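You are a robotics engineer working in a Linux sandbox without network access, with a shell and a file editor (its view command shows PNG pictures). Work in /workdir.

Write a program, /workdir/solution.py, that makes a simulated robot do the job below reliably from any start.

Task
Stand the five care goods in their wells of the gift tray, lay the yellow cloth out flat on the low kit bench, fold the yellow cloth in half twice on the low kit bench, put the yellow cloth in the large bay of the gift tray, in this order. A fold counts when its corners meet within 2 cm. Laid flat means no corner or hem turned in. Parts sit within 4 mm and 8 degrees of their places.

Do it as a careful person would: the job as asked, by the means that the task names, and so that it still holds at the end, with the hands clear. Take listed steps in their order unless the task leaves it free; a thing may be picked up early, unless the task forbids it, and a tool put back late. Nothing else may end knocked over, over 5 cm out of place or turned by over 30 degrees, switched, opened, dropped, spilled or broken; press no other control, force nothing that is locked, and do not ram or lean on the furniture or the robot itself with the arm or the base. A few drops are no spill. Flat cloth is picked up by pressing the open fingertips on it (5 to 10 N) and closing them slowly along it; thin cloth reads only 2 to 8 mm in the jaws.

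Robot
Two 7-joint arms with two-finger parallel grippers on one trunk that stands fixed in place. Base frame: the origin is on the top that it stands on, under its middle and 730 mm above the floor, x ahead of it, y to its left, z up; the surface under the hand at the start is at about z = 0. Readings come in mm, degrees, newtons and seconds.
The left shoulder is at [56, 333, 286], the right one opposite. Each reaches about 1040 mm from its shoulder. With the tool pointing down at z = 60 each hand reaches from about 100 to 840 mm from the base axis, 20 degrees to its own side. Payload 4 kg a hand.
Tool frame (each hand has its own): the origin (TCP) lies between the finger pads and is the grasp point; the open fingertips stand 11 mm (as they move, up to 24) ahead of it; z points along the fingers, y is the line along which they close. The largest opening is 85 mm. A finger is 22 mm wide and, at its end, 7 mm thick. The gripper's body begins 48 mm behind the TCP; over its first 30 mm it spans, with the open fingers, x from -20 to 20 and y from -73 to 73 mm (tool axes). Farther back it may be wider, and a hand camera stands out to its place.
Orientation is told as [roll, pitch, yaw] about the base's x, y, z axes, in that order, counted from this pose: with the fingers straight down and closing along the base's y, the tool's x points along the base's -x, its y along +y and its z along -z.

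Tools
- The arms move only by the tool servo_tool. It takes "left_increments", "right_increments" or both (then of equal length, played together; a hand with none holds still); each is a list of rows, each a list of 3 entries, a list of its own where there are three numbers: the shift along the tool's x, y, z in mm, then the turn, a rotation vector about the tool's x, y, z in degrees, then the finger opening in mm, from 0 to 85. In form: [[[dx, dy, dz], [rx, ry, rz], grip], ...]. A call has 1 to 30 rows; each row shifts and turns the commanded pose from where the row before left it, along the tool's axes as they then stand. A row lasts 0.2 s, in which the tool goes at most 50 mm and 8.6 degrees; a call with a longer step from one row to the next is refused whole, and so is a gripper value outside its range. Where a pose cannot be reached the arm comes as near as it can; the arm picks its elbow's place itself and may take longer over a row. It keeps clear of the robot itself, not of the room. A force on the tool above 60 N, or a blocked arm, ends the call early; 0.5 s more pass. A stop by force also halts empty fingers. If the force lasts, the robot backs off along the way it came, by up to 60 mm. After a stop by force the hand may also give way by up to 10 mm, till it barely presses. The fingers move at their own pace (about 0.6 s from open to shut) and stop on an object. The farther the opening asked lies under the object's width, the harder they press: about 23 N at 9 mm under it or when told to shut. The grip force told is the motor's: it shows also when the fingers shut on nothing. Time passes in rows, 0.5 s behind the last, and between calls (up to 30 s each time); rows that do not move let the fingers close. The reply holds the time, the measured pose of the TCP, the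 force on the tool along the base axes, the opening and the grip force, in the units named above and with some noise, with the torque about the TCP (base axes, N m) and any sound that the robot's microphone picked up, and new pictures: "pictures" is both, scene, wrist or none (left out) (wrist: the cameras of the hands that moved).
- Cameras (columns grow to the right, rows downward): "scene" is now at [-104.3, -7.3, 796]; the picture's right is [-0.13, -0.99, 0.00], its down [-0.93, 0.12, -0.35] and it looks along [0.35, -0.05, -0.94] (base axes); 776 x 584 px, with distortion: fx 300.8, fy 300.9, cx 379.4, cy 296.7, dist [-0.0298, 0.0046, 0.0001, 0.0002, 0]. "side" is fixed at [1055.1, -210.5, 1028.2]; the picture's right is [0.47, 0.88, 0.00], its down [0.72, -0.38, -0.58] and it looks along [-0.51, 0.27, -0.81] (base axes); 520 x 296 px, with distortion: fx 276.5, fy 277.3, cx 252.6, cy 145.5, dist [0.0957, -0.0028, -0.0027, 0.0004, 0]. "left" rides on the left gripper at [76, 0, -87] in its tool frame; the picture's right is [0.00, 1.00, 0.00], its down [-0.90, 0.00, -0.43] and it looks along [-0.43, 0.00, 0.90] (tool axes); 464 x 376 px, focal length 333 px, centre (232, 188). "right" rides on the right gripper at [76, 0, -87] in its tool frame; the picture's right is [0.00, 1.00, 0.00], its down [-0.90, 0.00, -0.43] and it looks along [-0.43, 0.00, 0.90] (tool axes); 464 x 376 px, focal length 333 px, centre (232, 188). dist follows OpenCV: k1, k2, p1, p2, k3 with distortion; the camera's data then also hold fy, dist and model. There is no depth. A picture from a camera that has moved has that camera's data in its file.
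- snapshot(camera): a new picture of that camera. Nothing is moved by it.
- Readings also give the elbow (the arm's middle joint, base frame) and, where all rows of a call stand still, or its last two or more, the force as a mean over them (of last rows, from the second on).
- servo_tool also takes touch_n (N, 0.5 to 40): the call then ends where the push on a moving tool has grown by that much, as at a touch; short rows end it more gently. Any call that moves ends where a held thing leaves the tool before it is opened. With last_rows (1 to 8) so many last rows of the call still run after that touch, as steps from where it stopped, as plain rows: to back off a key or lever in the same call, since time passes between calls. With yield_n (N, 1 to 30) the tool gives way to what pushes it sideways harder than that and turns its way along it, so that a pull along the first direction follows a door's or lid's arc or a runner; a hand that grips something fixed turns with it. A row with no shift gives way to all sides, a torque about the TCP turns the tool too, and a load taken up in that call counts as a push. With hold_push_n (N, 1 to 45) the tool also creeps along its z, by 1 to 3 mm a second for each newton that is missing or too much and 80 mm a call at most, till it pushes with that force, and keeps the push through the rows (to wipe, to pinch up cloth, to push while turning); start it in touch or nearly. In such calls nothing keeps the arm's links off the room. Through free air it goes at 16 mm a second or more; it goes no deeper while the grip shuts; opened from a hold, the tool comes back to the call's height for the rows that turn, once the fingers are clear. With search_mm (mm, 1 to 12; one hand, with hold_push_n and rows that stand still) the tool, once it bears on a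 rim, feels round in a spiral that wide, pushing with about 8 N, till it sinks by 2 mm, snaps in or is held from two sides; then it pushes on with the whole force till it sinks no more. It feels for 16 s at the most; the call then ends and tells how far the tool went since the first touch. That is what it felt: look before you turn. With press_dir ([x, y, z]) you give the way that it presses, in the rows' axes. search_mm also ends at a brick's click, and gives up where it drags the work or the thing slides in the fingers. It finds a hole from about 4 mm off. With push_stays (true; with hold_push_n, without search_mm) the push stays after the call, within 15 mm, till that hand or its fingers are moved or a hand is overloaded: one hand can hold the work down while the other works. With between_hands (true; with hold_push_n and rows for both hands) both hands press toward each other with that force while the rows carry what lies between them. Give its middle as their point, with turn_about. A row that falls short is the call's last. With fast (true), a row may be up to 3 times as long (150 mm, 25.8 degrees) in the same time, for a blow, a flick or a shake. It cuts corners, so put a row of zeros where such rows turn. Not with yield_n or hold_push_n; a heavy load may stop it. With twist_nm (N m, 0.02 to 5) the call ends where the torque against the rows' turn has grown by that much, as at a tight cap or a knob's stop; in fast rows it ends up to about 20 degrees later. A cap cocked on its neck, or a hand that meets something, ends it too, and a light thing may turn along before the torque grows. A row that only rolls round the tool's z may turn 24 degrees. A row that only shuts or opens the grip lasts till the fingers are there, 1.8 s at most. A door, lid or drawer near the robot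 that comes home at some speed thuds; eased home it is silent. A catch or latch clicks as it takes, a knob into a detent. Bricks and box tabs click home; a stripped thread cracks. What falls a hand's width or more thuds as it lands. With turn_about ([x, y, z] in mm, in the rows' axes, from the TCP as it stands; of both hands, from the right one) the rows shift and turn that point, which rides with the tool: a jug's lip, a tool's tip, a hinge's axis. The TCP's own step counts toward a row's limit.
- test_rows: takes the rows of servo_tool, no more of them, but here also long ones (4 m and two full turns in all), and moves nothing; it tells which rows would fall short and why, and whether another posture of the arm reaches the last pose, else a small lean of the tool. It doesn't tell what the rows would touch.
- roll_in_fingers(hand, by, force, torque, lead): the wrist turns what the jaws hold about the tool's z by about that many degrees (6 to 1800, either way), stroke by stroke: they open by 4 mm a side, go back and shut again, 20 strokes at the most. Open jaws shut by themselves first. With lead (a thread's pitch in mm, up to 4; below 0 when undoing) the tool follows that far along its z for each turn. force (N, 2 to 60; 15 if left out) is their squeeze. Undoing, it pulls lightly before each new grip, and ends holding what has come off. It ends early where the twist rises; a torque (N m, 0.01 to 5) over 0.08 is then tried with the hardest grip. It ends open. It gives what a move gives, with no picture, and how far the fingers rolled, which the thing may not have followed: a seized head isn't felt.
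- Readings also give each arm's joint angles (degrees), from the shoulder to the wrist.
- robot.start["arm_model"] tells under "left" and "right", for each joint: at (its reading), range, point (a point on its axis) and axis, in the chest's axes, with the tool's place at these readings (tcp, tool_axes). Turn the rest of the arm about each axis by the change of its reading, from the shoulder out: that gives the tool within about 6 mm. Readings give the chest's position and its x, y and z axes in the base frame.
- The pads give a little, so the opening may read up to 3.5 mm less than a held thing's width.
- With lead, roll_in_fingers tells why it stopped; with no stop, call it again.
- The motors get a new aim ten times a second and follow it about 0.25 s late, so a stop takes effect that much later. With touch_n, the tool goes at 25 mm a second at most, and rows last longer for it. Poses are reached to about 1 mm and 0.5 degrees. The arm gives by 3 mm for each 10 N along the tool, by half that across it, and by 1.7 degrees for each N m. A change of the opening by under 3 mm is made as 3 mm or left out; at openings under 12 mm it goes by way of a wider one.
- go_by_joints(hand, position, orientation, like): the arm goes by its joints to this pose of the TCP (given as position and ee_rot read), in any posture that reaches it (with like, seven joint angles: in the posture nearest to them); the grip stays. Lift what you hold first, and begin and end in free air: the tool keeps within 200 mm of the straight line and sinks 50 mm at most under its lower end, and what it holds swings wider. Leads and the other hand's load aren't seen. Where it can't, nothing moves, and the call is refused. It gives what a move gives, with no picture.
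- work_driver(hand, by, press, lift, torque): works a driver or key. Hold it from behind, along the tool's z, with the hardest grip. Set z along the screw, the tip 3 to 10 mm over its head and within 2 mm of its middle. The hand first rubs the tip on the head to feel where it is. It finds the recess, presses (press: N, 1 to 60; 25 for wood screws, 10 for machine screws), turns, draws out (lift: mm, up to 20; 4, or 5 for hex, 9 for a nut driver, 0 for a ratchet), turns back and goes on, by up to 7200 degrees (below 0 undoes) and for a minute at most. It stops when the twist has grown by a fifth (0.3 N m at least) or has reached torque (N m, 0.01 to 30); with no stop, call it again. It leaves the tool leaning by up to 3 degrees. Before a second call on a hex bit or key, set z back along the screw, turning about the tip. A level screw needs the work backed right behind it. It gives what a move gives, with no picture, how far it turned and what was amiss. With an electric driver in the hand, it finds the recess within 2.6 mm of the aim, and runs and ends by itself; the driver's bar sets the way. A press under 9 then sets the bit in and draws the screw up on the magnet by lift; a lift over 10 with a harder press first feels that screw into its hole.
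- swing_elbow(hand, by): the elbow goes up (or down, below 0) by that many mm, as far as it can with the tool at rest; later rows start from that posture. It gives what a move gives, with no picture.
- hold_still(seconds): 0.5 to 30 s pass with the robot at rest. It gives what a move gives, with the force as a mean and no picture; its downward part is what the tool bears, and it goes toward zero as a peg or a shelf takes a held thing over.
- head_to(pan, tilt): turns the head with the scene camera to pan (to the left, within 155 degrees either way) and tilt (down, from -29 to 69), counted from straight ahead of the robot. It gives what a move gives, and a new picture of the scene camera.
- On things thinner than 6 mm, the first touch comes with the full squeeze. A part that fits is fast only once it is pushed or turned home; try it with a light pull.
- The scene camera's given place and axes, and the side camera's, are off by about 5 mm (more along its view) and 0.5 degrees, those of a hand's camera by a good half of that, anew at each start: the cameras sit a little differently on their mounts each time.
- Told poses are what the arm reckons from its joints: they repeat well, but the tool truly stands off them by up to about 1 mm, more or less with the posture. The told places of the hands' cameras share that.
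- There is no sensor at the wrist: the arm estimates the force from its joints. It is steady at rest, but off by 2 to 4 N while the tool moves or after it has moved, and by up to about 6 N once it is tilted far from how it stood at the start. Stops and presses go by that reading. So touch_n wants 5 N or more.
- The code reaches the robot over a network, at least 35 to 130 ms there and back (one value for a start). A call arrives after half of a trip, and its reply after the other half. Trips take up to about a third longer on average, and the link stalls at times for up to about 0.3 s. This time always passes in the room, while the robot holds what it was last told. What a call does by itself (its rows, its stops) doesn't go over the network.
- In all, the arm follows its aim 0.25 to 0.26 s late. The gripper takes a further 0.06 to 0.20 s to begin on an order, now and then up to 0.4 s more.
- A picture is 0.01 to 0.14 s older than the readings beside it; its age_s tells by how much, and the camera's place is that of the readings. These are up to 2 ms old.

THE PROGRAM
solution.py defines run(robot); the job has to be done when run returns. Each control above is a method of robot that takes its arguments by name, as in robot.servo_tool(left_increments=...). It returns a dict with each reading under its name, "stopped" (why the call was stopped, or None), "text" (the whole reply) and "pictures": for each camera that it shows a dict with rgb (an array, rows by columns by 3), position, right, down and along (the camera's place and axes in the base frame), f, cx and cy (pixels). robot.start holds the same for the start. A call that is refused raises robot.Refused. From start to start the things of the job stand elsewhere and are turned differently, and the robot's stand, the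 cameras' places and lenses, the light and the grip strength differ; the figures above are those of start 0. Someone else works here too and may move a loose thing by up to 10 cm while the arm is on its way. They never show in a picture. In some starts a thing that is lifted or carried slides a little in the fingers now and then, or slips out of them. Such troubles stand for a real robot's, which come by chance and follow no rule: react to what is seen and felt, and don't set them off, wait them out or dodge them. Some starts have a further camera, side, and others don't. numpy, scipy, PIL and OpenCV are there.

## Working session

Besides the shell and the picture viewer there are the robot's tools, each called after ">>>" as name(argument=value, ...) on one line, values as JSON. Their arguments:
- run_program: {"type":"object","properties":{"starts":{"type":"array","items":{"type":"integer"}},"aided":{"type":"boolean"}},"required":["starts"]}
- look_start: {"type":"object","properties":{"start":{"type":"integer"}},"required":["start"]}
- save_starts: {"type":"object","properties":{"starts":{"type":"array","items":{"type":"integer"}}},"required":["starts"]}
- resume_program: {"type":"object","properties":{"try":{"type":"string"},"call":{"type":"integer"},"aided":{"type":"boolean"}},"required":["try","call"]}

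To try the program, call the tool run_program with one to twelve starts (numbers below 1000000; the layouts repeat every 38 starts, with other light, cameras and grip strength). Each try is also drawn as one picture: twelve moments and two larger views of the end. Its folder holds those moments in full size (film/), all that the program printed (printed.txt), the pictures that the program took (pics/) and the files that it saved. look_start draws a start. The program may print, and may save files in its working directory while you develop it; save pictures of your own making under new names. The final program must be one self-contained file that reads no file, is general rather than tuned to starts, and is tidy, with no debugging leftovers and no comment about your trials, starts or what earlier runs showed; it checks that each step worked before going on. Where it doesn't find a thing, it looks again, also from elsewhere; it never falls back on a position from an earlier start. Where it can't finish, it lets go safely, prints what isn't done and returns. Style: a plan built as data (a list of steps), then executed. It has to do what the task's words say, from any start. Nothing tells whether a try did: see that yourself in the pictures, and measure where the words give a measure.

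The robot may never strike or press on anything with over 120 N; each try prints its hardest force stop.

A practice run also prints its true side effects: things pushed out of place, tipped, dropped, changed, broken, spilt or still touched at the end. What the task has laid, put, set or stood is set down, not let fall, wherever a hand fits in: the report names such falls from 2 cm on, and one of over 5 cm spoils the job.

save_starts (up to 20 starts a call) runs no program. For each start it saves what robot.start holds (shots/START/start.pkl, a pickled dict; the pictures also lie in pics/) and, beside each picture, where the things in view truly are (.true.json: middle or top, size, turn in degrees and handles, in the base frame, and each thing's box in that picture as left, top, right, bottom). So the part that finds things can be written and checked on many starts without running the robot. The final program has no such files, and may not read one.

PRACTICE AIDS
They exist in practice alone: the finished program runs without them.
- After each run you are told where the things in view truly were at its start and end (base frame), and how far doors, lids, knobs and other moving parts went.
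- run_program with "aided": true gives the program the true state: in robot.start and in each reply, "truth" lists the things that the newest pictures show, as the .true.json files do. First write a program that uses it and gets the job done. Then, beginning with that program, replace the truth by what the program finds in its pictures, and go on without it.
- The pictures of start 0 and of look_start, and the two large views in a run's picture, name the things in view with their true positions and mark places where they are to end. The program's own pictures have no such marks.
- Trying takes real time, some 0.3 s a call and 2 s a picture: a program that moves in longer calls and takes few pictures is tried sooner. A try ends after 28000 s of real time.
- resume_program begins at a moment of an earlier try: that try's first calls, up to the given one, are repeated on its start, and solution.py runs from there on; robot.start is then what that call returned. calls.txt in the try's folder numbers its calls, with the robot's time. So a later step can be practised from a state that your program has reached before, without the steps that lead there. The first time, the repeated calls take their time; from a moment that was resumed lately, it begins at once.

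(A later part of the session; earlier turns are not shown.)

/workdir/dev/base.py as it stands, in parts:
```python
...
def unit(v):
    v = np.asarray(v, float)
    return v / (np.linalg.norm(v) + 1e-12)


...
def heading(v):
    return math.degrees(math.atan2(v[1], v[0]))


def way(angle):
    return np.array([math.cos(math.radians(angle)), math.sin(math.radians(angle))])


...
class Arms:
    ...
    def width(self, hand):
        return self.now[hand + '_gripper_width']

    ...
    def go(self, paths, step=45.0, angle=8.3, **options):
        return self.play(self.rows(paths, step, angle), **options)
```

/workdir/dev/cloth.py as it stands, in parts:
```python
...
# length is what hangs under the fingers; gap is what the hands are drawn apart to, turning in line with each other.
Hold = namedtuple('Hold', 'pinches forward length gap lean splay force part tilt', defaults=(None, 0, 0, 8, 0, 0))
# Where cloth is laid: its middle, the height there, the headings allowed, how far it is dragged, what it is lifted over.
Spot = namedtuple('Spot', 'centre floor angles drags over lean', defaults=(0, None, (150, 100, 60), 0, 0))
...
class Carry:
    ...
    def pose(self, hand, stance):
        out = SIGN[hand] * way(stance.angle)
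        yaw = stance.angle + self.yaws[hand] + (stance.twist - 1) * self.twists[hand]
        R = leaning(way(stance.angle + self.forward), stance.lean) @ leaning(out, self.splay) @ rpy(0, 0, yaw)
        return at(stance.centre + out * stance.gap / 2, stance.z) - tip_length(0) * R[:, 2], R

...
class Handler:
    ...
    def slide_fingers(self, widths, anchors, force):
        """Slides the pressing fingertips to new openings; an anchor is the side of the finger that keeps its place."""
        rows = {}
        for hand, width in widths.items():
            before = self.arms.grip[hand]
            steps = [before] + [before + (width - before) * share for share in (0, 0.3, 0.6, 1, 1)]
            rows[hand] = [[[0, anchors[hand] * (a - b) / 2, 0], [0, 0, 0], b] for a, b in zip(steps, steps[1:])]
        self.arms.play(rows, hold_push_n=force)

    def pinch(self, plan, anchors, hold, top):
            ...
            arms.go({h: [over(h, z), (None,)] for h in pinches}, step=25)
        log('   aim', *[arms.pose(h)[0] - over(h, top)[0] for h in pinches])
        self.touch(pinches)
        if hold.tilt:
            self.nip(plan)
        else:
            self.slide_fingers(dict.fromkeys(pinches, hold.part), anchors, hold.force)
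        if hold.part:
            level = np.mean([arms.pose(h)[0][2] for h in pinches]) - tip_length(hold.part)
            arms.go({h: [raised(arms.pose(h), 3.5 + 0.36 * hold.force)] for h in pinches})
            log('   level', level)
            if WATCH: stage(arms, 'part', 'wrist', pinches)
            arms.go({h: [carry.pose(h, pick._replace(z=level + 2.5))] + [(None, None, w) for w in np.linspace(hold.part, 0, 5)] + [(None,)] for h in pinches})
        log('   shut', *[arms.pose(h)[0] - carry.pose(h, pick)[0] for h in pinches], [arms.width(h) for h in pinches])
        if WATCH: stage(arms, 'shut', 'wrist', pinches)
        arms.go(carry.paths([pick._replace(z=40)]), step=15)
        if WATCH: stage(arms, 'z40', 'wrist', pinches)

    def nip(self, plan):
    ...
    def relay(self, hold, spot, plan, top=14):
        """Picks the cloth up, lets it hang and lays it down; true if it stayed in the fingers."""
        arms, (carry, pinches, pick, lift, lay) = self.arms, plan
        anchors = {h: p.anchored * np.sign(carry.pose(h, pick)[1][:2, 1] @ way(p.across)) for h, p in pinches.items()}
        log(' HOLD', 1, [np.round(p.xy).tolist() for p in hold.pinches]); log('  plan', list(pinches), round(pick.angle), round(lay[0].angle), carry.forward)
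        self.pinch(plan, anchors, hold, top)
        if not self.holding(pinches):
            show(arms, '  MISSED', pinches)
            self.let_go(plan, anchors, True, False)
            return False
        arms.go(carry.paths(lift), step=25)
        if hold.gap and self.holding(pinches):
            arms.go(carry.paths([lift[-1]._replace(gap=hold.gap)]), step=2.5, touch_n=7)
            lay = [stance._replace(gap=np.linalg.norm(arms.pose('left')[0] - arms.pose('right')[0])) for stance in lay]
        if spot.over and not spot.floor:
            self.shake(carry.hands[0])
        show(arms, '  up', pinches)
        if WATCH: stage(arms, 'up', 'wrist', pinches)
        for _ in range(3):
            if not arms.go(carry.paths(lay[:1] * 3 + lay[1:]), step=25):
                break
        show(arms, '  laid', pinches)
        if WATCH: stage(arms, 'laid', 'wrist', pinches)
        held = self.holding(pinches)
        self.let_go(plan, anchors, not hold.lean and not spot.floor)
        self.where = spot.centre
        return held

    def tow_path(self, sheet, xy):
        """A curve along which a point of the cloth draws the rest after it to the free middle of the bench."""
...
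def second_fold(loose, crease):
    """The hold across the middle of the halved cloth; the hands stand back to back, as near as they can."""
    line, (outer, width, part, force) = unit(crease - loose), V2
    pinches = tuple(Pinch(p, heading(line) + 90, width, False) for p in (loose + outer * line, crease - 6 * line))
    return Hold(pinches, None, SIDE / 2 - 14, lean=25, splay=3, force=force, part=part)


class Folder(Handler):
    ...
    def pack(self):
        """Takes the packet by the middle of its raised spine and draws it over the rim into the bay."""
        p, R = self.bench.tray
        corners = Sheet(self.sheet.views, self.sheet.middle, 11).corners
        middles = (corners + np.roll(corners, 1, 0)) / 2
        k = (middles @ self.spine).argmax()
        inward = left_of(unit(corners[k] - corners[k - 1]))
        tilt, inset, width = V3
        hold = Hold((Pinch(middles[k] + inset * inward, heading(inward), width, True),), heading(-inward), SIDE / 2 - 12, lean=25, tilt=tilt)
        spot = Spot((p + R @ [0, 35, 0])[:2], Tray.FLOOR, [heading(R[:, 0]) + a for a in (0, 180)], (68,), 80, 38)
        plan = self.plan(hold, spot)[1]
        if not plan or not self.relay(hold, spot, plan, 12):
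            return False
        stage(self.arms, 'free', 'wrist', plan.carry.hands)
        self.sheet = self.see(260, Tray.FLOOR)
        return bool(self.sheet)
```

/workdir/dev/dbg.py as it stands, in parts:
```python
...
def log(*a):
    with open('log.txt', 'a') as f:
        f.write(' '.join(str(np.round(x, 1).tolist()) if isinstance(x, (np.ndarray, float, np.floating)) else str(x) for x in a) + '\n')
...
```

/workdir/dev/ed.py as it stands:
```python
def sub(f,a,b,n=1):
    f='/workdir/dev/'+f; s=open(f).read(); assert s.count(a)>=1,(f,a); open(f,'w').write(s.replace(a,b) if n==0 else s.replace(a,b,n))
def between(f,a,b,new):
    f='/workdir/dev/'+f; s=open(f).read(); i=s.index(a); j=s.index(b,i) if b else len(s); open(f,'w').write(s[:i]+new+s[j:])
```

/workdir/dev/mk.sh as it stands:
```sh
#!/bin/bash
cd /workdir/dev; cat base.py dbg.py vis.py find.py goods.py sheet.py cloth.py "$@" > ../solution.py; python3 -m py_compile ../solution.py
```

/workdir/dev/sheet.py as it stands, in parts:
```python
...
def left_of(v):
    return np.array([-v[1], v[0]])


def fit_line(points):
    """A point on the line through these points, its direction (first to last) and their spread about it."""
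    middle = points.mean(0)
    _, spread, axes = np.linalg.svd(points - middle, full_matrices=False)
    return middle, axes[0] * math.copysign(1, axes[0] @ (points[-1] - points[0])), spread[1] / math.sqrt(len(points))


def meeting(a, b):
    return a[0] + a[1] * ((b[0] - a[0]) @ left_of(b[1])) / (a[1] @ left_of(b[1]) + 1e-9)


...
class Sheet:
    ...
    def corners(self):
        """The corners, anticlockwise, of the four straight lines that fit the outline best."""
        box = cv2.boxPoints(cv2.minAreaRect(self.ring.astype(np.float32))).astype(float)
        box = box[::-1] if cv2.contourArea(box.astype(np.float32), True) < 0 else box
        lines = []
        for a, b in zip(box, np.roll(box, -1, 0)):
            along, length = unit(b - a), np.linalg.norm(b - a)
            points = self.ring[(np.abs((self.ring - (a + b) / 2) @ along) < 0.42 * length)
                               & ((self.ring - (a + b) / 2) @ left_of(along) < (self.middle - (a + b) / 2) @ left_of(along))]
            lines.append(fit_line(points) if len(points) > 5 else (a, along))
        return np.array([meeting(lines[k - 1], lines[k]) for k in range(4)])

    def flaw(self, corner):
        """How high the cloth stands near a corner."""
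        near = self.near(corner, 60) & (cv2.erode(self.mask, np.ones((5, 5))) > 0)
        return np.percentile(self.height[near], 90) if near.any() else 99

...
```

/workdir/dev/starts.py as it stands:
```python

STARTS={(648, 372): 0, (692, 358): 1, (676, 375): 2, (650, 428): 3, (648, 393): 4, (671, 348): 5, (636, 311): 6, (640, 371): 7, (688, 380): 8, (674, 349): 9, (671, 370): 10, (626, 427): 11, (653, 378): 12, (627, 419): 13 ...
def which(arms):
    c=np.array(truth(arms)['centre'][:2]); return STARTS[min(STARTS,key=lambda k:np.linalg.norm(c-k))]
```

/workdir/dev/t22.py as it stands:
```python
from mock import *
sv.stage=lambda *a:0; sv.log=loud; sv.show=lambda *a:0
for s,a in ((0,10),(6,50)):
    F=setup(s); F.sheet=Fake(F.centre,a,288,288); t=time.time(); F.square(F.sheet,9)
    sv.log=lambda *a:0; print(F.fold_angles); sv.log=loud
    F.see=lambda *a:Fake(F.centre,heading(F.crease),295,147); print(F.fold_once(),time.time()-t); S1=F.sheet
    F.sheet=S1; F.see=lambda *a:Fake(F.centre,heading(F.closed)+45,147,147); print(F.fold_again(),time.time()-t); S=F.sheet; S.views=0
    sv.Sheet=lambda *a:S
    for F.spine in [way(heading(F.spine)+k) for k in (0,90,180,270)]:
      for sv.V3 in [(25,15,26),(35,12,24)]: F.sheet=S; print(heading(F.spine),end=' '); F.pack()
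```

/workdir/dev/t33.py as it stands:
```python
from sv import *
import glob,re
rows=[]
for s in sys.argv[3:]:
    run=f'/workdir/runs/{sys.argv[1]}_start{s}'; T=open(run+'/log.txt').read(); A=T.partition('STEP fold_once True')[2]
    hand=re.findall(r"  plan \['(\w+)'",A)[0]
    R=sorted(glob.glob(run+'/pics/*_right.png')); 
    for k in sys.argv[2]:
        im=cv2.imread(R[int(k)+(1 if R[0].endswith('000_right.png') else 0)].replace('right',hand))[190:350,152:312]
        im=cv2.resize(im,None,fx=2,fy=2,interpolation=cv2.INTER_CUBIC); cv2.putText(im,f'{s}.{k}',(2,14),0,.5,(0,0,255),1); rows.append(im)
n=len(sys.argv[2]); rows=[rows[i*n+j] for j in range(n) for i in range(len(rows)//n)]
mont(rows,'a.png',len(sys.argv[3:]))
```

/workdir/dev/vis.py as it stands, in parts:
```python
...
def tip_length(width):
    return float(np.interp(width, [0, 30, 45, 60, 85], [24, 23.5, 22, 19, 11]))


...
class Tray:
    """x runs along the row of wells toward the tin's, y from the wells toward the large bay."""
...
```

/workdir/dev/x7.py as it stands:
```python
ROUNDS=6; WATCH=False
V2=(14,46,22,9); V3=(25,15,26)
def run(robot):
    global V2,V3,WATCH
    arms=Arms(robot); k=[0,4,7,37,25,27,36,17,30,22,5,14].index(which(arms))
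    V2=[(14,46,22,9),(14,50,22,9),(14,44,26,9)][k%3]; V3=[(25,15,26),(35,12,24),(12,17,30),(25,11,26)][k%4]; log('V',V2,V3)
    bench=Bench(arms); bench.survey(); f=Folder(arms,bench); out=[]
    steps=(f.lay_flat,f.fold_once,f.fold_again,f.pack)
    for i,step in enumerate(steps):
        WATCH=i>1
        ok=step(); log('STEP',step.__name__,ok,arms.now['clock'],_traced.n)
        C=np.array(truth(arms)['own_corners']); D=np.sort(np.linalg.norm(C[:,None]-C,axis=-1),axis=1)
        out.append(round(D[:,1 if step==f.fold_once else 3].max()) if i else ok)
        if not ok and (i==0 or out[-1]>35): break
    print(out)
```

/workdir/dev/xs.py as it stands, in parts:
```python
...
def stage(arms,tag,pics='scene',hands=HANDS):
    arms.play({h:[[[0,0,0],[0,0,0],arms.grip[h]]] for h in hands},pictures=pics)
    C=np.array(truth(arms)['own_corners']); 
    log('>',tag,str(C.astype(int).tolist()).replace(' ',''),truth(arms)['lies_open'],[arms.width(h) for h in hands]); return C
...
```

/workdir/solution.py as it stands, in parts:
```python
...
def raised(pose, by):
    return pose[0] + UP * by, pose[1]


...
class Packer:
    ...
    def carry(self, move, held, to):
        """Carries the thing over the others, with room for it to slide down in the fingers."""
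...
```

View /workdir/dev/a.png

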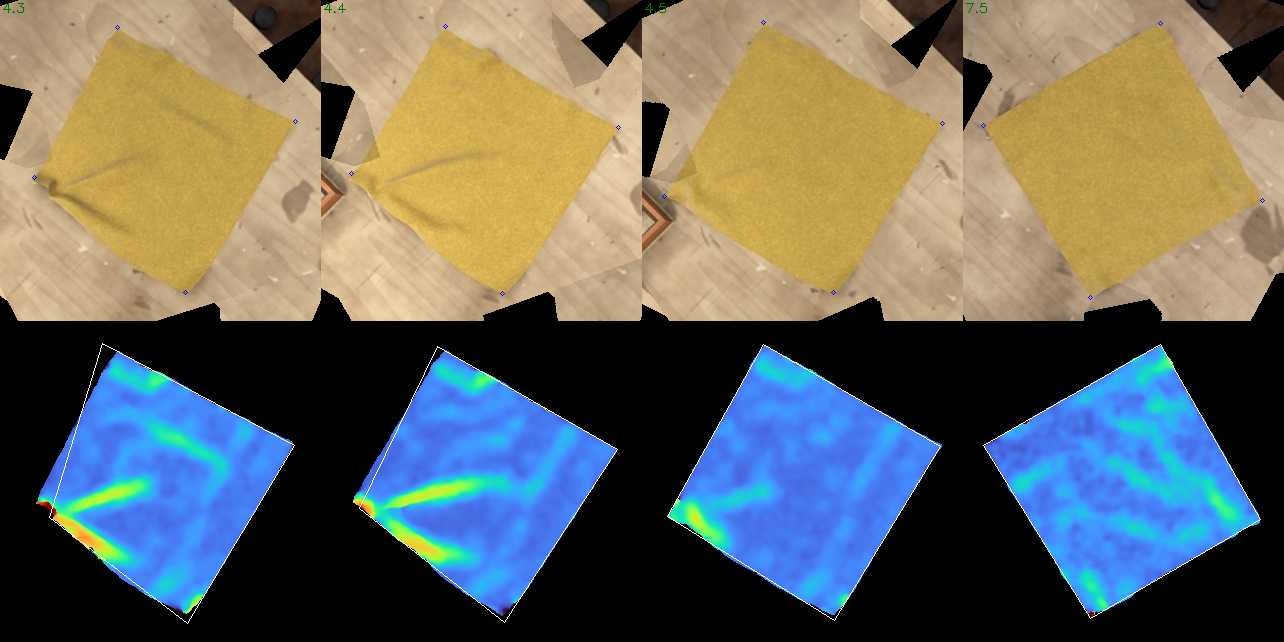

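```bash
cd /workdir/dev; python3 - <<'E'
from ed import *
between('sheet.py',"        lines = []\n        for a, b in zip(box","    def flaw",'''        for _ in range(3):
            sides = [(a, unit(b - a), np.linalg.norm(b - a)) for a, b in zip(box, np.roll(box, -1, 0))]
            nearest = np.argmin([np.abs((self.ring - a) @ left_of(along)) for a, along, _ in sides], 0)
            lines = []
            for k, (a, along, length) in enumerate(sides):
                points = self.ring[(nearest == k) & (np.abs((self.ring - a) @ along - length / 2) < 0.42 * length)]
                lines.append(fit_line(points) if len(points) > 5 else (a, along))
            box = np.array([meeting(lines[k - 1], lines[k]) for k in range(4)])
        return box

''')
sub('cloth.py',"force part tilt', defaults=(None, 0, 0, 8, 0, 0))","force part level tilt', defaults=(None, 0, 0, 8, 0, 0, 0))")
sub('cloth.py',"rows[hand] = [[[0, anchors[hand] * (a - b) / 2, 0], [0, 0, 0], b]","rows[hand] = [[[0, anchors[hand] * (a - b) / 2, tip_length(a) - tip_length(b)], [0, 0, 0], b]")
between('cloth.py',"            level = np.mean(","        log('   shut'",'''            arms.go({h: [raised(arms.pose(h), 3.5 + 0.36 * hold.force)] for h in pinches})
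            if WATCH: stage(arms, 'part', 'wrist', pinches)
            arms.go({h: [carry.pose(h, pick._replace(z=hold.level))] + [(None, None, w) for w in np.linspace(hold.part, 0, 6)] + [(None,)] for h in pinches})
''')
sub('cloth.py',"""        if WATCH: stage(arms, 'z40', 'wrist', pinches)
""","""        if WATCH: C = stage(arms, 'z40', 'wrist', pinches)
        if hold.part:
            h = carry.hands[0]; x = np.sort((C[:, :2] - pick.centre) @ way(pick.angle + 90))
            if arms.width(h) < 2.15 or x[1] - x[0] + x[3] - x[2] > 12:
                arms.go({h: [(None, None, 46), (None,), (None,), carry.pose(h, pick._replace(z=28)), (None,)]}, step=8)
                stage(arms, 'again', 'wrist', pinches)
                arms.go({h: [(None, None, w) for w in np.linspace(46, 0, 7)] + [(None,)]})
                stage(arms, 'reshut', 'wrist', pinches)
""")
sub('cloth.py',"(outer, width, part, force)","(outer, width, part, force, level)")
sub('cloth.py',"force=force, part=part)","force=force, part=part, level=level)")
sub('cloth.py',"Spot((p + R @ [0, 35, 0])[:2], Tray.FLOOR, [heading(R[:, 0]) + a for a in (0, 180)], (68,), 80, 38)","Spot((p + R @ [-6, 35, 0])[:2], Tray.FLOOR, [heading(R[:, 0])], (62,), 80, 38)")
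sub('x7.py',"ROUNDS=6","ROUNDS=9")
sub('x7.py',"V2=(14,46,22,9)","V2=(14,46,22,9,5)")
sub('x7.py',"V2=[(14,46,22,9),(14,50,22,9),(14,44,26,9)][k%3]; V3=[(25,15,26),(35,12,24),(12,17,30),(25,11,26)][k%4]","V2=[(14,78,48,9,16),(14,66,36,9,12),(14,58,28,9,8)][k%3]; V3=[(20,14,28),(25,11,26),(12,17,30),(25,12,26)][k%4]")
E
sed -i 's/^sv.stage=lambda \*a:0/sv.stage=lambda *a:np.zeros((4,3)); sv.WATCH=True/' t22.py
./mk.sh xs.py starts.py x7.py; OMP_NUM_THREADS=1 python3 t22.py | grep -v "HOLD\|plan \['" | tail -12
```

```text
True 14.881365060806274
  plan 930.2 [['right', 'left'], 75, 90, -90, 100]
 misfit [0 0 0] [0 0 0 0]
True 15.915954113006592
0.0   plan 343.5 [['left'], 0, 45, 0.0, 62]
0.0   plan 178.5 [['left'], 0, 45, 0.0, 62]
90.0   plan 343.5 [['left'], 90, 45, 0.0, 62]
90.0   plan 207.5 [['left'], 90, 45, 0.0, 62]
180.0   plan 198.0 [['left'], -180, 45, 0.0, 62]
180.0   plan 198.0 [['left'], -180, 45, 0.0, 62]
-90.00000000000001   plan 251.2 [['left'], -90, 45, 0.0, 62]
-90.00000000000001   plan 0 None
```

>>> run_program(starts=[0,4,7,37,25,27,36,17,30,22,5,14], aided=true)

```text
start 0: the program ran to its end; ended at 257 s after 87 calls; force stops 0; side effects: none; picture: runs/027_start0/film.png
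truly, at the start (base frame, mm): tin of table wax middle [458.0, 497.0, 22.0], turned 179.0 degrees; small oil bottle middle [564.0, 493.0, 17.0], turned -140.0 degrees; turned wax dauber middle [375.0, 619.0, 36.0], turned 57.0 degrees; blue filler stick middle [345.0, 651.0, 33.0], turned -49.0 degrees; red rubbing block middle [421.0, 690.0, 24.0], turned -90.0 degrees; yellow cloth middle [648.0, 372.0, 18.0], its own corners [[719.0, 419.0, 1.0], [616.0, 445.0, 1.0], [555.0, 298.0, 1.0], [738.0, 358.0, 5.0]], 29% lying open; low kit bench top [304.0, 92.0, 0.0], turned -135.0 degrees; large bay of the gift tray top [297.0, 396.0, 6.0], turned -135.0 degrees; care goods board middle [426.0, 592.0, 10.0], turned -136.0 degrees; gift tray middle [322.0, 371.0, 13.0], turned -135.0 degrees
truly, at the end (base frame, mm): tin of table wax middle [458.0, 497.0, 22.0], turned 179.0 degrees; small oil bottle middle [564.0, 493.0, 17.0], turned -140.0 degrees; turned wax dauber middle [375.0, 619.0, 36.0], turned 57.0 degrees; blue filler stick middle [345.0, 651.0, 33.0], turned -49.0 degrees; red rubbing block middle [421.0, 690.0, 24.0], turned -90.0 degrees; yellow cloth middle [297.0, 395.0, 11.0], its own corners [[302.0, 290.0, 7.0], [313.0, 300.0, 8.0], [247.0, 357.0, 7.0], [261.0, 330.0, 7.0]], 24% lying open; low kit bench top [304.0, 92.0, 0.0], turned -135.0 degrees; large bay of the gift tray top [297.0, 396.0, 6.0], turned -135.0 degrees; gift tray middle [322.0, 371.0, 13.0], turned -135.0 degrees; care goods board middle [426.0, 592.0, 10.0], turned -136.0 degrees; rough oak board middle [42.0, -651.0, 61.0], turned 45.0 degrees
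[True, 8, 18, 87]

start 4: the program ran to its end; ended at 343 s after 115 calls; force stops 0; side effects: none; picture: runs/027_start4/film.png
truly, at the start (base frame, mm): tin of table wax middle [521.0, 518.0, 22.0], turned -85.0 degrees; small oil bottle middle [634.0, 542.0, 17.0], turned 55.0 degrees; turned wax dauber middle [427.0, 557.0, 36.0], turned 104.0 degrees; blue filler stick middle [534.0, 602.0, 33.0], turned -49.0 degrees; red rubbing block middle [369.0, 680.0, 15.0], turned 131.0 degrees; yellow cloth middle [648.0, 393.0, 16.0], its own corners [[703.0, 460.0, 4.0], [588.0, 440.0, 1.0], [579.0, 315.0, 14.0], [731.0, 379.0, 2.0]], 28% lying open; low kit bench top [304.0, 92.0, 0.0], turned -135.0 degrees; large bay of the gift tray top [297.0, 396.0, 6.0], turned -135.0 degrees; care goods board middle [471.0, 591.0, 10.0], turned -125.0 degrees; gift tray middle [322.0, 371.0, 13.0], turned -135.0 degrees
truly, at the end (base frame, mm): tin of table wax middle [521.0, 518.0, 22.0], turned -85.0 degrees; small oil bottle middle [634.0, 542.0, 17.0], turned 55.0 degrees; turned wax dauber middle [427.0, 557.0, 36.0], turned 104.0 degrees; blue filler stick middle [534.0, 602.0, 33.0], turned -49.0 degrees; red rubbing block middle [369.0, 680.0, 15.0], turned 131.0 degrees; yellow cloth middle [269.0, 360.0, 19.0], its own corners [[289.0, 301.0, 8.0], [203.0, 290.0, 1.0], [173.0, 322.0, 1.0], [348.0, 305.0, 12.0]], 31% lying open; low kit bench top [304.0, 92.0, 0.0], turned -135.0 degrees; large bay of the gift tray top [297.0, 396.0, 6.0], turned -135.0 degrees; gift tray middle [322.0, 371.0, 13.0], turned -135.0 degrees; care goods board middle [471.0, 591.0, 10.0], turned -125.0 degrees; rough oak board middle [42.0, -651.0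, 61.0], turned 45.0 degrees
[True, 10, 33, 176]

start 7: the program ran to its end; ended at 320 s after 112 calls; force stops 0; side effects: none; picture: runs/027_start7/film.png
truly, at the start (base frame, mm): tin of table wax middle [357.0, 659.0, 20.0], turned 68.0 degrees; small oil bottle middle [588.0, 504.0, 17.0], turned -141.0 degrees; turned wax dauber middle [374.0, 563.0, 36.0], turned -74.0 degrees; blue filler stick middle [428.0, 607.0, 33.0], turned -12.0 degrees; red rubbing block middle [403.0, 728.0, 13.0], turned -44.0 degrees; yellow cloth middle [640.0, 371.0, 17.0], its own corners [[696.0, 443.0, 1.0], [586.0, 406.0, 1.0], [573.0, 276.0, 1.0], [741.0, 364.0, 2.0]], 30% lying open; low kit bench top [304.0, 92.0, 0.0], turned -135.0 degrees; large bay of the gift tray top [297.0, 396.0, 6.0], turned -135.0 degrees; care goods board middle [436.0, 585.0, 10.0], turned -141.0 degrees; gift tray middle [322.0, 371.0, 13.0], turned -135.0 degrees
truly, at the end (base frame, mm): tin of table wax middle [357.0, 659.0, 20.0], turned 68.0 degrees; small oil bottle middle [588.0, 504.0, 17.0], turned -141.0 degrees; turned wax dauber middle [374.0, 563.0, 36.0], turned -74.0 degrees; blue filler stick middle [428.0, 607.0, 33.0], turned -12.0 degrees; red rubbing block middle [403.0, 728.0, 13.0], turned -44.0 degrees; yellow cloth middle [298.0, 394.0, 10.0], its own corners [[292.0, 294.0, 7.0], [298.0, 301.0, 12.0], [281.0, 311.0, 7.0], [292.0, 296.0, 7.0]], 26% lying open; low kit bench top [304.0, 92.0, 0.0], turned -135.0 degrees; large bay of the gift tray top [297.0, 396.0, 6.0], turned -135.0 degrees; gift tray middle [322.0, 371.0, 13.0], turned -135.0 degrees; care goods board middle [436.0, 585.0, 10.0], turned -141.0 degrees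; rough oak board middle [42.0, -651.0, 61.0], turned 45.0 degrees
[True, 2, 21, 20]

start 37: the program ran to its end; ended at 251 s after 83 calls; force stops 0; side effects: none; picture: runs/027_start37/film.png
truly, at the start (base frame, mm): tin of table wax middle [432.0, 492.0, 22.0], turned -139.0 degrees; small oil bottle middle [456.0, 593.0, 51.0], turned 39.0 degrees; turned wax dauber middle [362.0, 642.0, 36.0], turned 179.0 degrees; blue filler stick middle [508.0, 659.0, 24.0], turned 13.0 degrees; red rubbing block middle [526.0, 506.0, 21.0], turned -96.0 degrees; yellow cloth middle [644.0, 404.0, 15.0], its own corners [[708.0, 464.0, 4.0], [596.0, 466.0, 1.0], [607.0, 391.0, 37.0], [762.0, 391.0, 4.0]], 28% lying open; low kit bench top [304.0, 92.0, 0.0], turned -135.0 degrees; large bay of the gift tray top [297.0, 396.0, 6.0], turned -135.0 degrees; care goods board middle [426.0, 572.0, 10.0], turned -139.0 degrees; gift tray middle [322.0, 371.0, 13.0], turned -135.0 degrees
truly, at the end (base frame, mm): tin of table wax middle [432.0, 492.0, 22.0], turned -139.0 degrees; small oil bottle middle [456.0, 593.0, 51.0], turned 39.0 degrees; turned wax dauber middle [362.0, 642.0, 36.0], turned 179.0 degrees; blue filler stick middle [508.0, 659.0, 24.0], turned 13.0 degrees; red rubbing block middle [526.0, 506.0, 21.0], turned -96.0 degrees; yellow cloth middle [386.0, -25.0, 3.0], its own corners [[506.0, -114.0, 1.0], [509.0, -109.0, 1.0], [240.0, -67.0, 1.0], [245.0, -74.0, 2.0]], 47% lying open; low kit bench top [304.0, 92.0, 0.0], turned -135.0 degrees; large bay of the gift tray top [297.0, 396.0, 6.0], turned -135.0 degrees; gift tray middle [322.0, 371.0, 13.0], turned -135.0 degrees
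[True, 5, 272]

start 25: the program ran to its end; ended at 285 s after 93 calls; force stops 0; side effects: none; picture: runs/027_start25/film.png
truly, at the start (base frame, mm): tin of table wax middle [475.0, 505.0, 22.0], turned -94.0 degrees; small oil bottle middle [468.0, 621.0, 51.0], turned 78.0 degrees; turned wax dauber middle [343.0, 611.0, 36.0], turned -62.0 degrees; blue filler stick middle [390.0, 477.0, 20.0], turned -80.0 degrees; red rubbing block middle [391.0, 687.0, 20.0], turned 81.0 degrees; yellow cloth middle [647.0, 441.0, 18.0], its own corners [[737.0, 504.0, 4.0], [605.0, 481.0, 1.0], [588.0, 437.0, 26.0], [730.0, 386.0, 5.0]], 23% lying open; low kit bench top [304.0, 92.0, 0.0], turned -135.0 degrees; large bay of the gift tray top [297.0, 396.0, 6.0], turned -135.0 degrees; care goods board middle [445.0, 576.0, 10.0], turned -139.0 degrees; gift tray middle [322.0, 371.0, 13.0], turned -135.0 degrees
truly, at the end (base frame, mm): tin of table wax middle [475.0, 505.0, 22.0], turned -94.0 degrees; small oil bottle middle [468.0, 621.0, 51.0], turned 78.0 degrees; turned wax dauber middle [343.0, 611.0, 36.0], turned -62.0 degrees; blue filler stick middle [390.0, 477.0, 20.0], turned -80.0 degrees; red rubbing block middle [391.0, 687.0, 20.0], turned 81.0 degrees; yellow cloth middle [417.0, -26.0, 4.0], its own corners [[362.0, 55.0, 1.0], [361.0, 51.0, 3.0], [351.0, 51.0, 1.0], [326.0, 13.0, 10.0]], 29% lying open; low kit bench top [304.0, 92.0, 0.0], turned -135.0 degrees; large bay of the gift tray top [297.0, 396.0, 6.0], turned -135.0 degrees; rough oak board middle [42.0, -651.0, 61.0], turned 45.0 degrees; banding parts board middle [361.0, -134.0, -214.0], turned -135.0 degrees; oak pressure bar middle [424.0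, -198.0, -205.0], turned -135.0 degrees; gift tray middle [322.0, 371.0, 13.0], turned -135.0 degrees
[True, 5, 56]

start 27: the program ran to its end; ended at 283 s after 93 calls; force stops 0; side effects: none; picture: runs/027_start27/film.png
truly, at the start (base frame, mm): tin of table wax middle [529.0, 521.0, 22.0], turned -87.0 degrees; small oil bottle middle [528.0, 631.0, 51.0], turned -2.0 degrees; turned wax dauber middle [417.0, 602.0, 36.0], turned -83.0 degrees; blue filler stick middle [435.0, 446.0, 24.0], turned 33.0 degrees; red rubbing block middle [339.0, 589.0, 22.0], turned -144.0 degrees; yellow cloth middle [635.0, 387.0, 16.0], its own corners [[717.0, 461.0, 2.0], [594.0, 429.0, 1.0], [609.0, 365.0, 39.0], [749.0, 369.0, 4.0]], 32% lying open; low kit bench top [304.0, 92.0, 0.0], turned -135.0 degrees; large bay of the gift tray top [297.0, 396.0, 6.0], turned -135.0 degrees; care goods board middle [467.0, 579.0, 10.0], turned -127.0 degrees; gift tray middle [322.0, 371.0, 13.0], turned -135.0 degrees
truly, at the end (base frame, mm): tin of table wax middle [529.0, 521.0, 22.0], turned -87.0 degrees; small oil bottle middle [528.0, 631.0, 51.0], turned -2.0 degrees; turned wax dauber middle [417.0, 602.0, 36.0], turned -83.0 degrees; blue filler stick middle [435.0, 446.0, 24.0], turned 33.0 degrees; red rubbing block middle [339.0, 589.0, 22.0], turned -144.0 degrees; yellow cloth middle [425.0, -19.0, 4.0], its own corners [[378.0, 64.0, 1.0], [368.0, 56.0, 2.0], [366.0, 63.0, 1.0], [338.0, 34.0, 4.0]], 28% lying open; low kit bench top [304.0, 92.0, 0.0], turned -135.0 degrees; large bay of the gift tray top [297.0, 396.0, 6.0], turned -135.0 degrees; rough oak board middle [42.0, -651.0, 61.0], turned 45.0 degrees; banding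 parts board middle [361.0, -134.0, -214.0], turned -135.0 degrees; oak pressure bar middle [424.0, -198.0, -205.0], turned -135.0 degrees; gift tray middle [322.0, 371.0, 13.0], turned -135.0 degrees
[True, 3, 50]

start 36: the program ran to its end; ended at 318 s after 111 calls; force stops 0; side effects: none; picture: runs/027_start36/film.png
truly, at the start (base frame, mm): tin of table wax middle [478.0, 473.0, 22.0], turned -58.0 degrees; small oil bottle middle [530.0, 584.0, 51.0], turned 105.0 degrees; turned wax dauber middle [476.0, 742.0, 14.0], turned -47.0 degrees; blue filler stick middle [411.0, 620.0, 33.0], turned 8.0 degrees; red rubbing block middle [501.0, 658.0, 20.0], turned -28.0 degrees; yellow cloth middle [676.0, 370.0, 16.0], its own corners [[749.0, 432.0, 15.0], [631.0, 427.0, 1.0], [630.0, 357.0, 42.0], [788.0, 354.0, 5.0]], 26% lying open; low kit bench top [304.0, 92.0, 0.0], turned -135.0 degrees; large bay of the gift tray top [297.0, 396.0, 6.0], turned -135.0 degrees; care goods board middle [443.0, 567.0, 10.0], turned -133.0 degrees; gift tray middle [322.0, 371.0, 13.0], turned -135.0 degrees
truly, at the end (base frame, mm): tin of table wax middle [478.0, 473.0, 22.0], turned -58.0 degrees; small oil bottle middle [530.0, 584.0, 51.0], turned 105.0 degrees; turned wax dauber middle [476.0, 742.0, 14.0], turned -47.0 degrees; blue filler stick middle [411.0, 620.0, 33.0], turned 8.0 degrees; red rubbing block middle [501.0, 658.0, 20.0], turned -28.0 degrees; yellow cloth middle [300.0, 395.0, 9.0], its own corners [[308.0, 301.0, 7.0], [296.0, 300.0, 7.0], [296.0, 294.0, 8.0], [302.0, 296.0, 11.0]], 26% lying open; low kit bench top [304.0, 92.0, 0.0], turned -135.0 degrees; large bay of the gift tray top [297.0, 396.0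, 6.0], turned -135.0 degrees; gift tray middle [322.0, 371.0, 13.0], turned -135.0 degrees; care goods board middle [443.0, 567.0, 10.0], turned -133.0 degrees; rough oak board middle [42.0, -651.0, 61.0], turned 45.0 degrees
[True, 3, 19, 14]

start 17: the program ran to its end; ended at 281 s after 93 calls; force stops 0; side effects: none; picture: runs/027_start17/film.png
truly, at the start (base frame, mm): tin of table wax middle [409.0, 514.0, 22.0], turned 29.0 degrees; small oil bottle middle [583.0, 581.0, 42.0], turned 27.0 degrees; turned wax dauber middle [505.0, 413.0, 14.0], turned 48.0 degrees; blue filler stick middle [464.0, 598.0, 33.0], turned -136.0 degrees; red rubbing block middle [542.0, 646.0, 13.0], turned 23.0 degrees; yellow cloth middle [634.0, 384.0, 16.0], its own corners [[715.0, 446.0, 1.0], [596.0, 433.0, 1.0], [519.0, 257.0, 1.0], [715.0, 322.0, 2.0]], 37% lying open; low kit bench top [304.0, 92.0, 0.0], turned -135.0 degrees; large bay of the gift tray top [297.0, 396.0, 6.0], turned -135.0 degrees; gift tray middle [322.0, 371.0, 13.0], turned -135.0 degrees; care goods board middle [437.0, 578.0, 10.0], turned -136.0 degrees
truly, at the end (base frame, mm): tin of table wax middle [409.0, 514.0, 22.0], turned 29.0 degrees; small oil bottle middle [583.0, 581.0, 42.0], turned 27.0 degrees; turned wax dauber middle [505.0, 413.0, 14.0], turned 48.0 degrees; blue filler stick middle [464.0, 598.0, 33.0], turned -136.0 degrees; red rubbing block middle [542.0, 646.0, 13.0], turned 23.0 degrees; yellow cloth middle [414.0, -47.0, 3.0], its own corners [[331.0, -105.0, 1.0], [351.0, -114.0, 5.0], [361.0, -130.0, 1.0], [359.0, -123.0, 2.0]], 29% lying open; low kit bench top [304.0, 92.0, 0.0], turned -135.0 degrees; large bay of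 the gift tray top [297.0, 396.0, 6.0], turned -135.0 degrees; rough oak board middle [42.0, -651.0, 61.0], turned 45.0 degrees; banding parts board middle [361.0, -134.0, -214.0], turned -135.0 degrees; oak pressure bar middle [424.0, -198.0, -205.0], turned -135.0 degrees; gift tray middle [322.0, 371.0, 13.0], turned -135.0 degrees
[True, 5, 39]

start 30: the program ran to its end; ended at 322 s after 112 calls; force stops 0; side effects: none; picture: runs/027_start30/film.png
truly, at the start (base frame, mm): tin of table wax middle [452.0, 464.0, 22.0], turned 153.0 degrees; small oil bottle middle [571.0, 590.0, 42.0], turned -30.0 degrees; turned wax dauber middle [392.0, 604.0, 36.0], turned -70.0 degrees; blue filler stick middle [494.0, 670.0, 24.0], turned 117.0 degrees; red rubbing block middle [296.0, 617.0, 13.0], turned -17.0 degrees; yellow cloth middle [667.0, 394.0, 18.0], its own corners [[714.0, 469.0, 1.0], [629.0, 400.0, 1.0], [611.0, 295.0, 1.0], [769.0, 431.0, 3.0]], 31% lying open; low kit bench top [304.0, 92.0, 0.0], turned -135.0 degrees; large bay of the gift tray top [297.0, 396.0, 6.0], turned -135.0 degrees; care goods board middle [435.0, 570.0, 10.0], turned -134.0 degrees; gift tray middle [322.0, 371.0, 13.0], turned -135.0 degrees
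truly, at the end (base frame, mm): tin of table wax middle [452.0, 464.0, 22.0], turned 153.0 degrees; small oil bottle middle [571.0, 590.0, 42.0], turned -30.0 degrees; turned wax dauber middle [392.0, 604.0, 36.0], turned -70.0 degrees; blue filler stick middle [494.0, 670.0, 24.0], turned 117.0 degrees; red rubbing block middle [296.0, 617.0, 13.0], turned -17.0 degrees; yellow cloth middle [294.0, 393.0, 10.0], its own corners [[215.0, 377.0, 7.0], [203.0, 385.0, 9.0], [193.0, 387.0, 9.0], [194.0, 391.0, 8.0]], 26% lying open; low kit bench top [304.0, 92.0, 0.0], turned -135.0 degrees; large bay of the gift tray top [297.0, 396.0, 6.0], turned -135.0 degrees; gift tray middle [322.0, 371.0, 13.0], turned -135.0 degrees; care goods board middle [435.0, 570.0, 10.0], turned -134.0 degrees; rough oak board middle [42.0, -651.0, 61.0], turned 45.0 degrees
[True, 4, 18, 25]

start 22: the program ran to its end; ended at 269 s after 87 calls; force stops 0; side effects: none; picture: runs/027_start22/film.png
truly, at the start (base frame, mm): tin of table wax middle [482.0, 480.0, 19.0], turned 155.0 degrees; small oil bottle middle [604.0, 614.0, 17.0], turned -63.0 degrees; turned wax dauber middle [430.0, 684.0, 36.0], turned -168.0 degrees; blue filler stick middle [478.0, 585.0, 33.0], turned -44.0 degrees; red rubbing block middle [384.0, 508.0, 21.0], turned 57.0 degrees; yellow cloth middle [647.0, 413.0, 16.0], its own corners [[700.0, 495.0, 1.0], [602.0, 433.0, 1.0], [579.0, 312.0, 1.0], [767.0, 420.0, 2.0]], 32% lying open; low kit bench top [304.0, 92.0, 0.0], turned -135.0 degrees; large bay of the gift tray top [297.0, 396.0, 6.0], turned -135.0 degrees; care goods board middle [447.0, 589.0, 10.0], turned -150.0 degrees; gift tray middle [322.0, 371.0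, 13.0], turned -135.0 degrees
truly, at the end (base frame, mm): tin of table wax middle [482.0, 480.0, 19.0], turned 155.0 degrees; small oil bottle middle [604.0, 614.0, 17.0], turned -63.0 degrees; turned wax dauber middle [430.0, 684.0, 36.0], turned -168.0 degrees; blue filler stick middle [478.0, 585.0, 33.0], turned -44.0 degrees; red rubbing block middle [384.0, 508.0, 21.0], turned 57.0 degrees; yellow cloth middle [410.0, -17.0, 3.0], its own corners [[407.0, 132.0, 1.0], [410.0, 133.0, 3.0], [293.0, -101.0, 1.0], [293.0, -113.0, 1.0]], 46% lying open; low kit bench top [304.0, 92.0, 0.0], turned -135.0 degrees; large bay of the gift tray top [297.0, 396.0, 6.0], turned -135.0 degrees; gift tray middle [322.0, 371.0, 13.0], turned -135.0 degrees
[True, 4, 272]

start 5: the program ran to its end; ended at 243 s after 84 calls; force stops 0; side effects: none; picture: runs/027_start5/film.png
truly, at the start (base frame, mm): tin of table wax middle [481.0, 463.0, 19.0], turned 117.0 degrees; small oil bottle middle [463.0, 719.0, 42.0], turned 158.0 degrees; turned wax dauber middle [472.0, 581.0, 36.0], turned 100.0 degrees; blue filler stick middle [370.0, 538.0, 33.0], turned 68.0 degrees; red rubbing block middle [509.0, 655.0, 15.0], turned -136.0 degrees; yellow cloth middle [671.0, 348.0, 14.0], its own corners [[759.0, 429.0, 1.0], [618.0, 421.0, 1.0], [557.0, 255.0, 2.0], [739.0, 310.0, 1.0]], 37% lying open; low kit bench top [304.0, 92.0, 0.0], turned -135.0 degrees; large bay of the gift tray top [297.0, 396.0, 6.0], turned -135.0 degrees; care goods board middle [436.0, 576.0, 10.0], turned -133.0 degrees; gift tray middle [322.0, 371.0, 13.0], turned -135.0 degrees
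truly, at the end (base frame, mm): tin of table wax middle [481.0, 463.0, 19.0], turned 117.0 degrees; small oil bottle middle [463.0, 719.0, 42.0], turned 158.0 degrees; turned wax dauber middle [472.0, 581.0, 36.0], turned 100.0 degrees; blue filler stick middle [370.0, 538.0, 33.0], turned 68.0 degrees; red rubbing block middle [509.0, 655.0, 15.0], turned -136.0 degrees; yellow cloth middle [407.0, -29.0, 4.0], its own corners [[295.0, 69.0, 1.0], [542.0, 15.0, 1.0], [544.0, 11.0, 3.0], [318.0, 68.0, 9.0]], 45% lying open; low kit bench top [304.0, 92.0, 0.0], turned -135.0 degrees; large bay of the gift tray top [297.0, 396.0, 6.0], turned -135.0 degrees; gift tray middle [322.0, 371.0, 13.0], turned -135.0 degrees
[True, 11, 256]

start 14: the program ran to its end; ended at 306 s after 96 calls; force stops 0; side effects: none; picture: runs/027_start14/film.png
truly, at the start (base frame, mm): tin of table wax middle [557.0, 553.0, 22.0], turned -173.0 degrees; small oil bottle middle [480.0, 637.0, 51.0], turned 32.0 degrees; turned wax dauber middle [366.0, 563.0, 36.0], turned 142.0 degrees; blue filler stick middle [399.0, 597.0, 33.0], turned 3.0 degrees; red rubbing block middle [434.0, 700.0, 21.0], turned -158.0 degrees; yellow cloth middle [623.0, 375.0, 15.0], its own corners [[701.0, 450.0, 3.0], [584.0, 419.0, 1.0], [522.0, 288.0, 1.0], [747.0, 353.0, 3.0]], 35% lying open; low kit bench top [304.0, 92.0, 0.0], turned -135.0 degrees; large bay of the gift tray top [297.0, 396.0, 6.0], turned -135.0 degrees; care goods board middle [448.0, 566.0, 10.0], turned -142.0 degrees; gift tray middle [322.0, 371.0, 13.0], turned -135.0 degrees
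truly, at the end (base frame, mm): tin of table wax middle [557.0, 553.0, 22.0], turned -173.0 degrees; small oil bottle middle [480.0, 637.0, 51.0], turned 32.0 degrees; turned wax dauber middle [366.0, 563.0, 36.0], turned 142.0 degrees; blue filler stick middle [399.0, 597.0, 33.0], turned 3.0 degrees; red rubbing block middle [434.0, 700.0, 21.0], turned -158.0 degrees; yellow cloth middle [298.0, 392.0, 9.0], its own corners [[300.0, 296.0, 7.0], [297.0, 298.0, 7.0], [285.0, 289.0, 10.0], [296.0, 295.0, 12.0]], 26% lying open; low kit bench top [304.0, 92.0, 0.0], turned -135.0 degrees; large bay of the gift tray top [297.0, 396.0, 6.0], turned -135.0 degrees; gift tray middle [322.0, 371.0, 13.0], turned -135.0 degrees; care goods board middle [448.0, 566.0, 10.0], turned -142.0 degrees; rough oak board middle [42.0, -651.0, 61.0], turned 45.0 degrees
[True, 7, 38, 17]
```

```bash
cd /workdir/dev; python3 t32.py 027 | sed 's/ top / /g; s/ low /\//g' | cut -c1-150; python3 t28.py 2 027 | cut -c1-150; python3 t33.py 027 01 0 37 4 25 7 27 >/dev/null; python3 - <<'E'
import cv2
im=cv2.imread('/workdir/dev/a.png'); cv2.imwrite('/workdir/dev/a.png',cv2.resize(im,None,fx=.66,fy=.66,interpolation=cv2.INTER_AREA))
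E
```

```text
27.0 14,78,48,9,16 part 32/31 w48.0|shut 33/30 w2.4|z40 51/48 w2.4|up w2.4|laid w2.4 = 18
27.14 14,58,28,9,8 part 32/29 w27.2|shut 51/35 w6.1|z40 80/60 w2.9|again 83/61 w46.4|reshut 83/63 w2.9|up w2.9|laid w2.9 = 38
27.17 14,66,36,9,12 part 32/29 w35.4|shut 67/53 w2.7|z40 86/72 w2.7|again 92/76 w46.2|reshut 92/76 w2.7|up w2.7|laid w2.7 = 39
27.25 14,66,36,9,12 part 29/29 w36.3|shut 34/30 w1.9|z40 52/49 w1.9|again 56/52 w45.5|reshut 64/60 w2.2|up w2.2|laid w2.2 = 56
27.27 14,58,28,9,8 part 32/26 w24.8|shut 64/40 w2.8|z40 90/66 w2.8|again 92/69 w46.0|reshut 92/69 w2.8|up w2.8|laid w2.8 = 50
27.30 14,58,28,9,8 part 33/31 w25.9|shut 62/42 w3.0|z40 88/69 w3.0|again 90/71 w45.9|reshut 90/70 w3.0|up w3.0|laid w3.3 = 18
27.36 14,78,48,9,16 part 29/28 w47.7|shut 33/31 w2.9|z40 55/53 w2.9|up w2.9|laid w2.9 = 19
27.4 14,66,36,9,12 part 33/31 w33.6|shut 42/34 w2.9|z40 60/50 w2.9|up w2.9|laid w2.9 = 33
27.7 14,58,28,9,8 part 31/30 w26.8|shut 52/33 w3.2|z40 79/58 w3.2|again 82/61 w46.0|reshut 83/62 w2.8|up w2.8|laid w3.2 = 21
27.0 14,78,48,9,16 f1 len 4/-2/1/-6 lat -3/-5/0/-2 w [2.4,2.0] hang -12/-1/0/-16 end len -16/-3/0/-12 lat 0/-13/-5/-5 = 18
27.14 14,58,28,9,8 f1 len 2/-4/0/0 lat 0/-4/-4/-1 w [2.9,2.1] hang -30/-21/0/-23 end len -34/-21/0/-19 lat 0/-16/-16/-10 = 38
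27.17 14,66,36,9,12 f1 len 4/0/-1/-3 lat 0/-3/-11/-7 w [2.7,2.4] hang -27/-25/0/-23 end len -30/-28/0/-20 lat 0/-7/-25/-16 = 39
27.25 14,66,36,9,12 f1 len -3/2/0/0 lat 0/0/-4/-6 w [2.2,2.2] hang -37/0/-30/-42 end len -36/0/-25/-35 lat 0/-42/-4/-4 = 56
27.27 14,58,28,9,8 f1 len 0/2/-1/-1 lat -2/0/-2/-4 w [2.8,2.4] hang -35/0/-32/-35 end len -40/0/-28/-30 lat 0/-30/-1/-8 = 50
27.30 14,58,28,9,8 f1 len 1/2/0/-1 lat -2/0/-4/-7 w [3.0,2.2] hang -11/0/0/-16 end len -16/0/0/-13 lat 0/-8/-2/-3 = 18
27.36 14,78,48,9,16 f1 len -4/-3/0/0 lat -3/-5/-2/0 w [2.9,1.9] hang -14/-5/0/-9 end len -19/-8/0/-8 lat -3/-11/-6/0 = 19
27.4 14,66,36,9,12 f1 len 2/0/-2/-1 lat 0/-3/-2/-7 w [2.9,1.2] hang -11/0/-6/-15 end len -12/0/-4/-14 lat -19/-31/0/-2 = 33
27.7 14,58,28,9,8 f1 len 0/2/-1/-2 lat 0/-1/-2/-2 w [2.8,2.4] hang -14/0/-1/-18 end len -17/0/-1/-16 lat 0/-12/-6/-4 = 21
```

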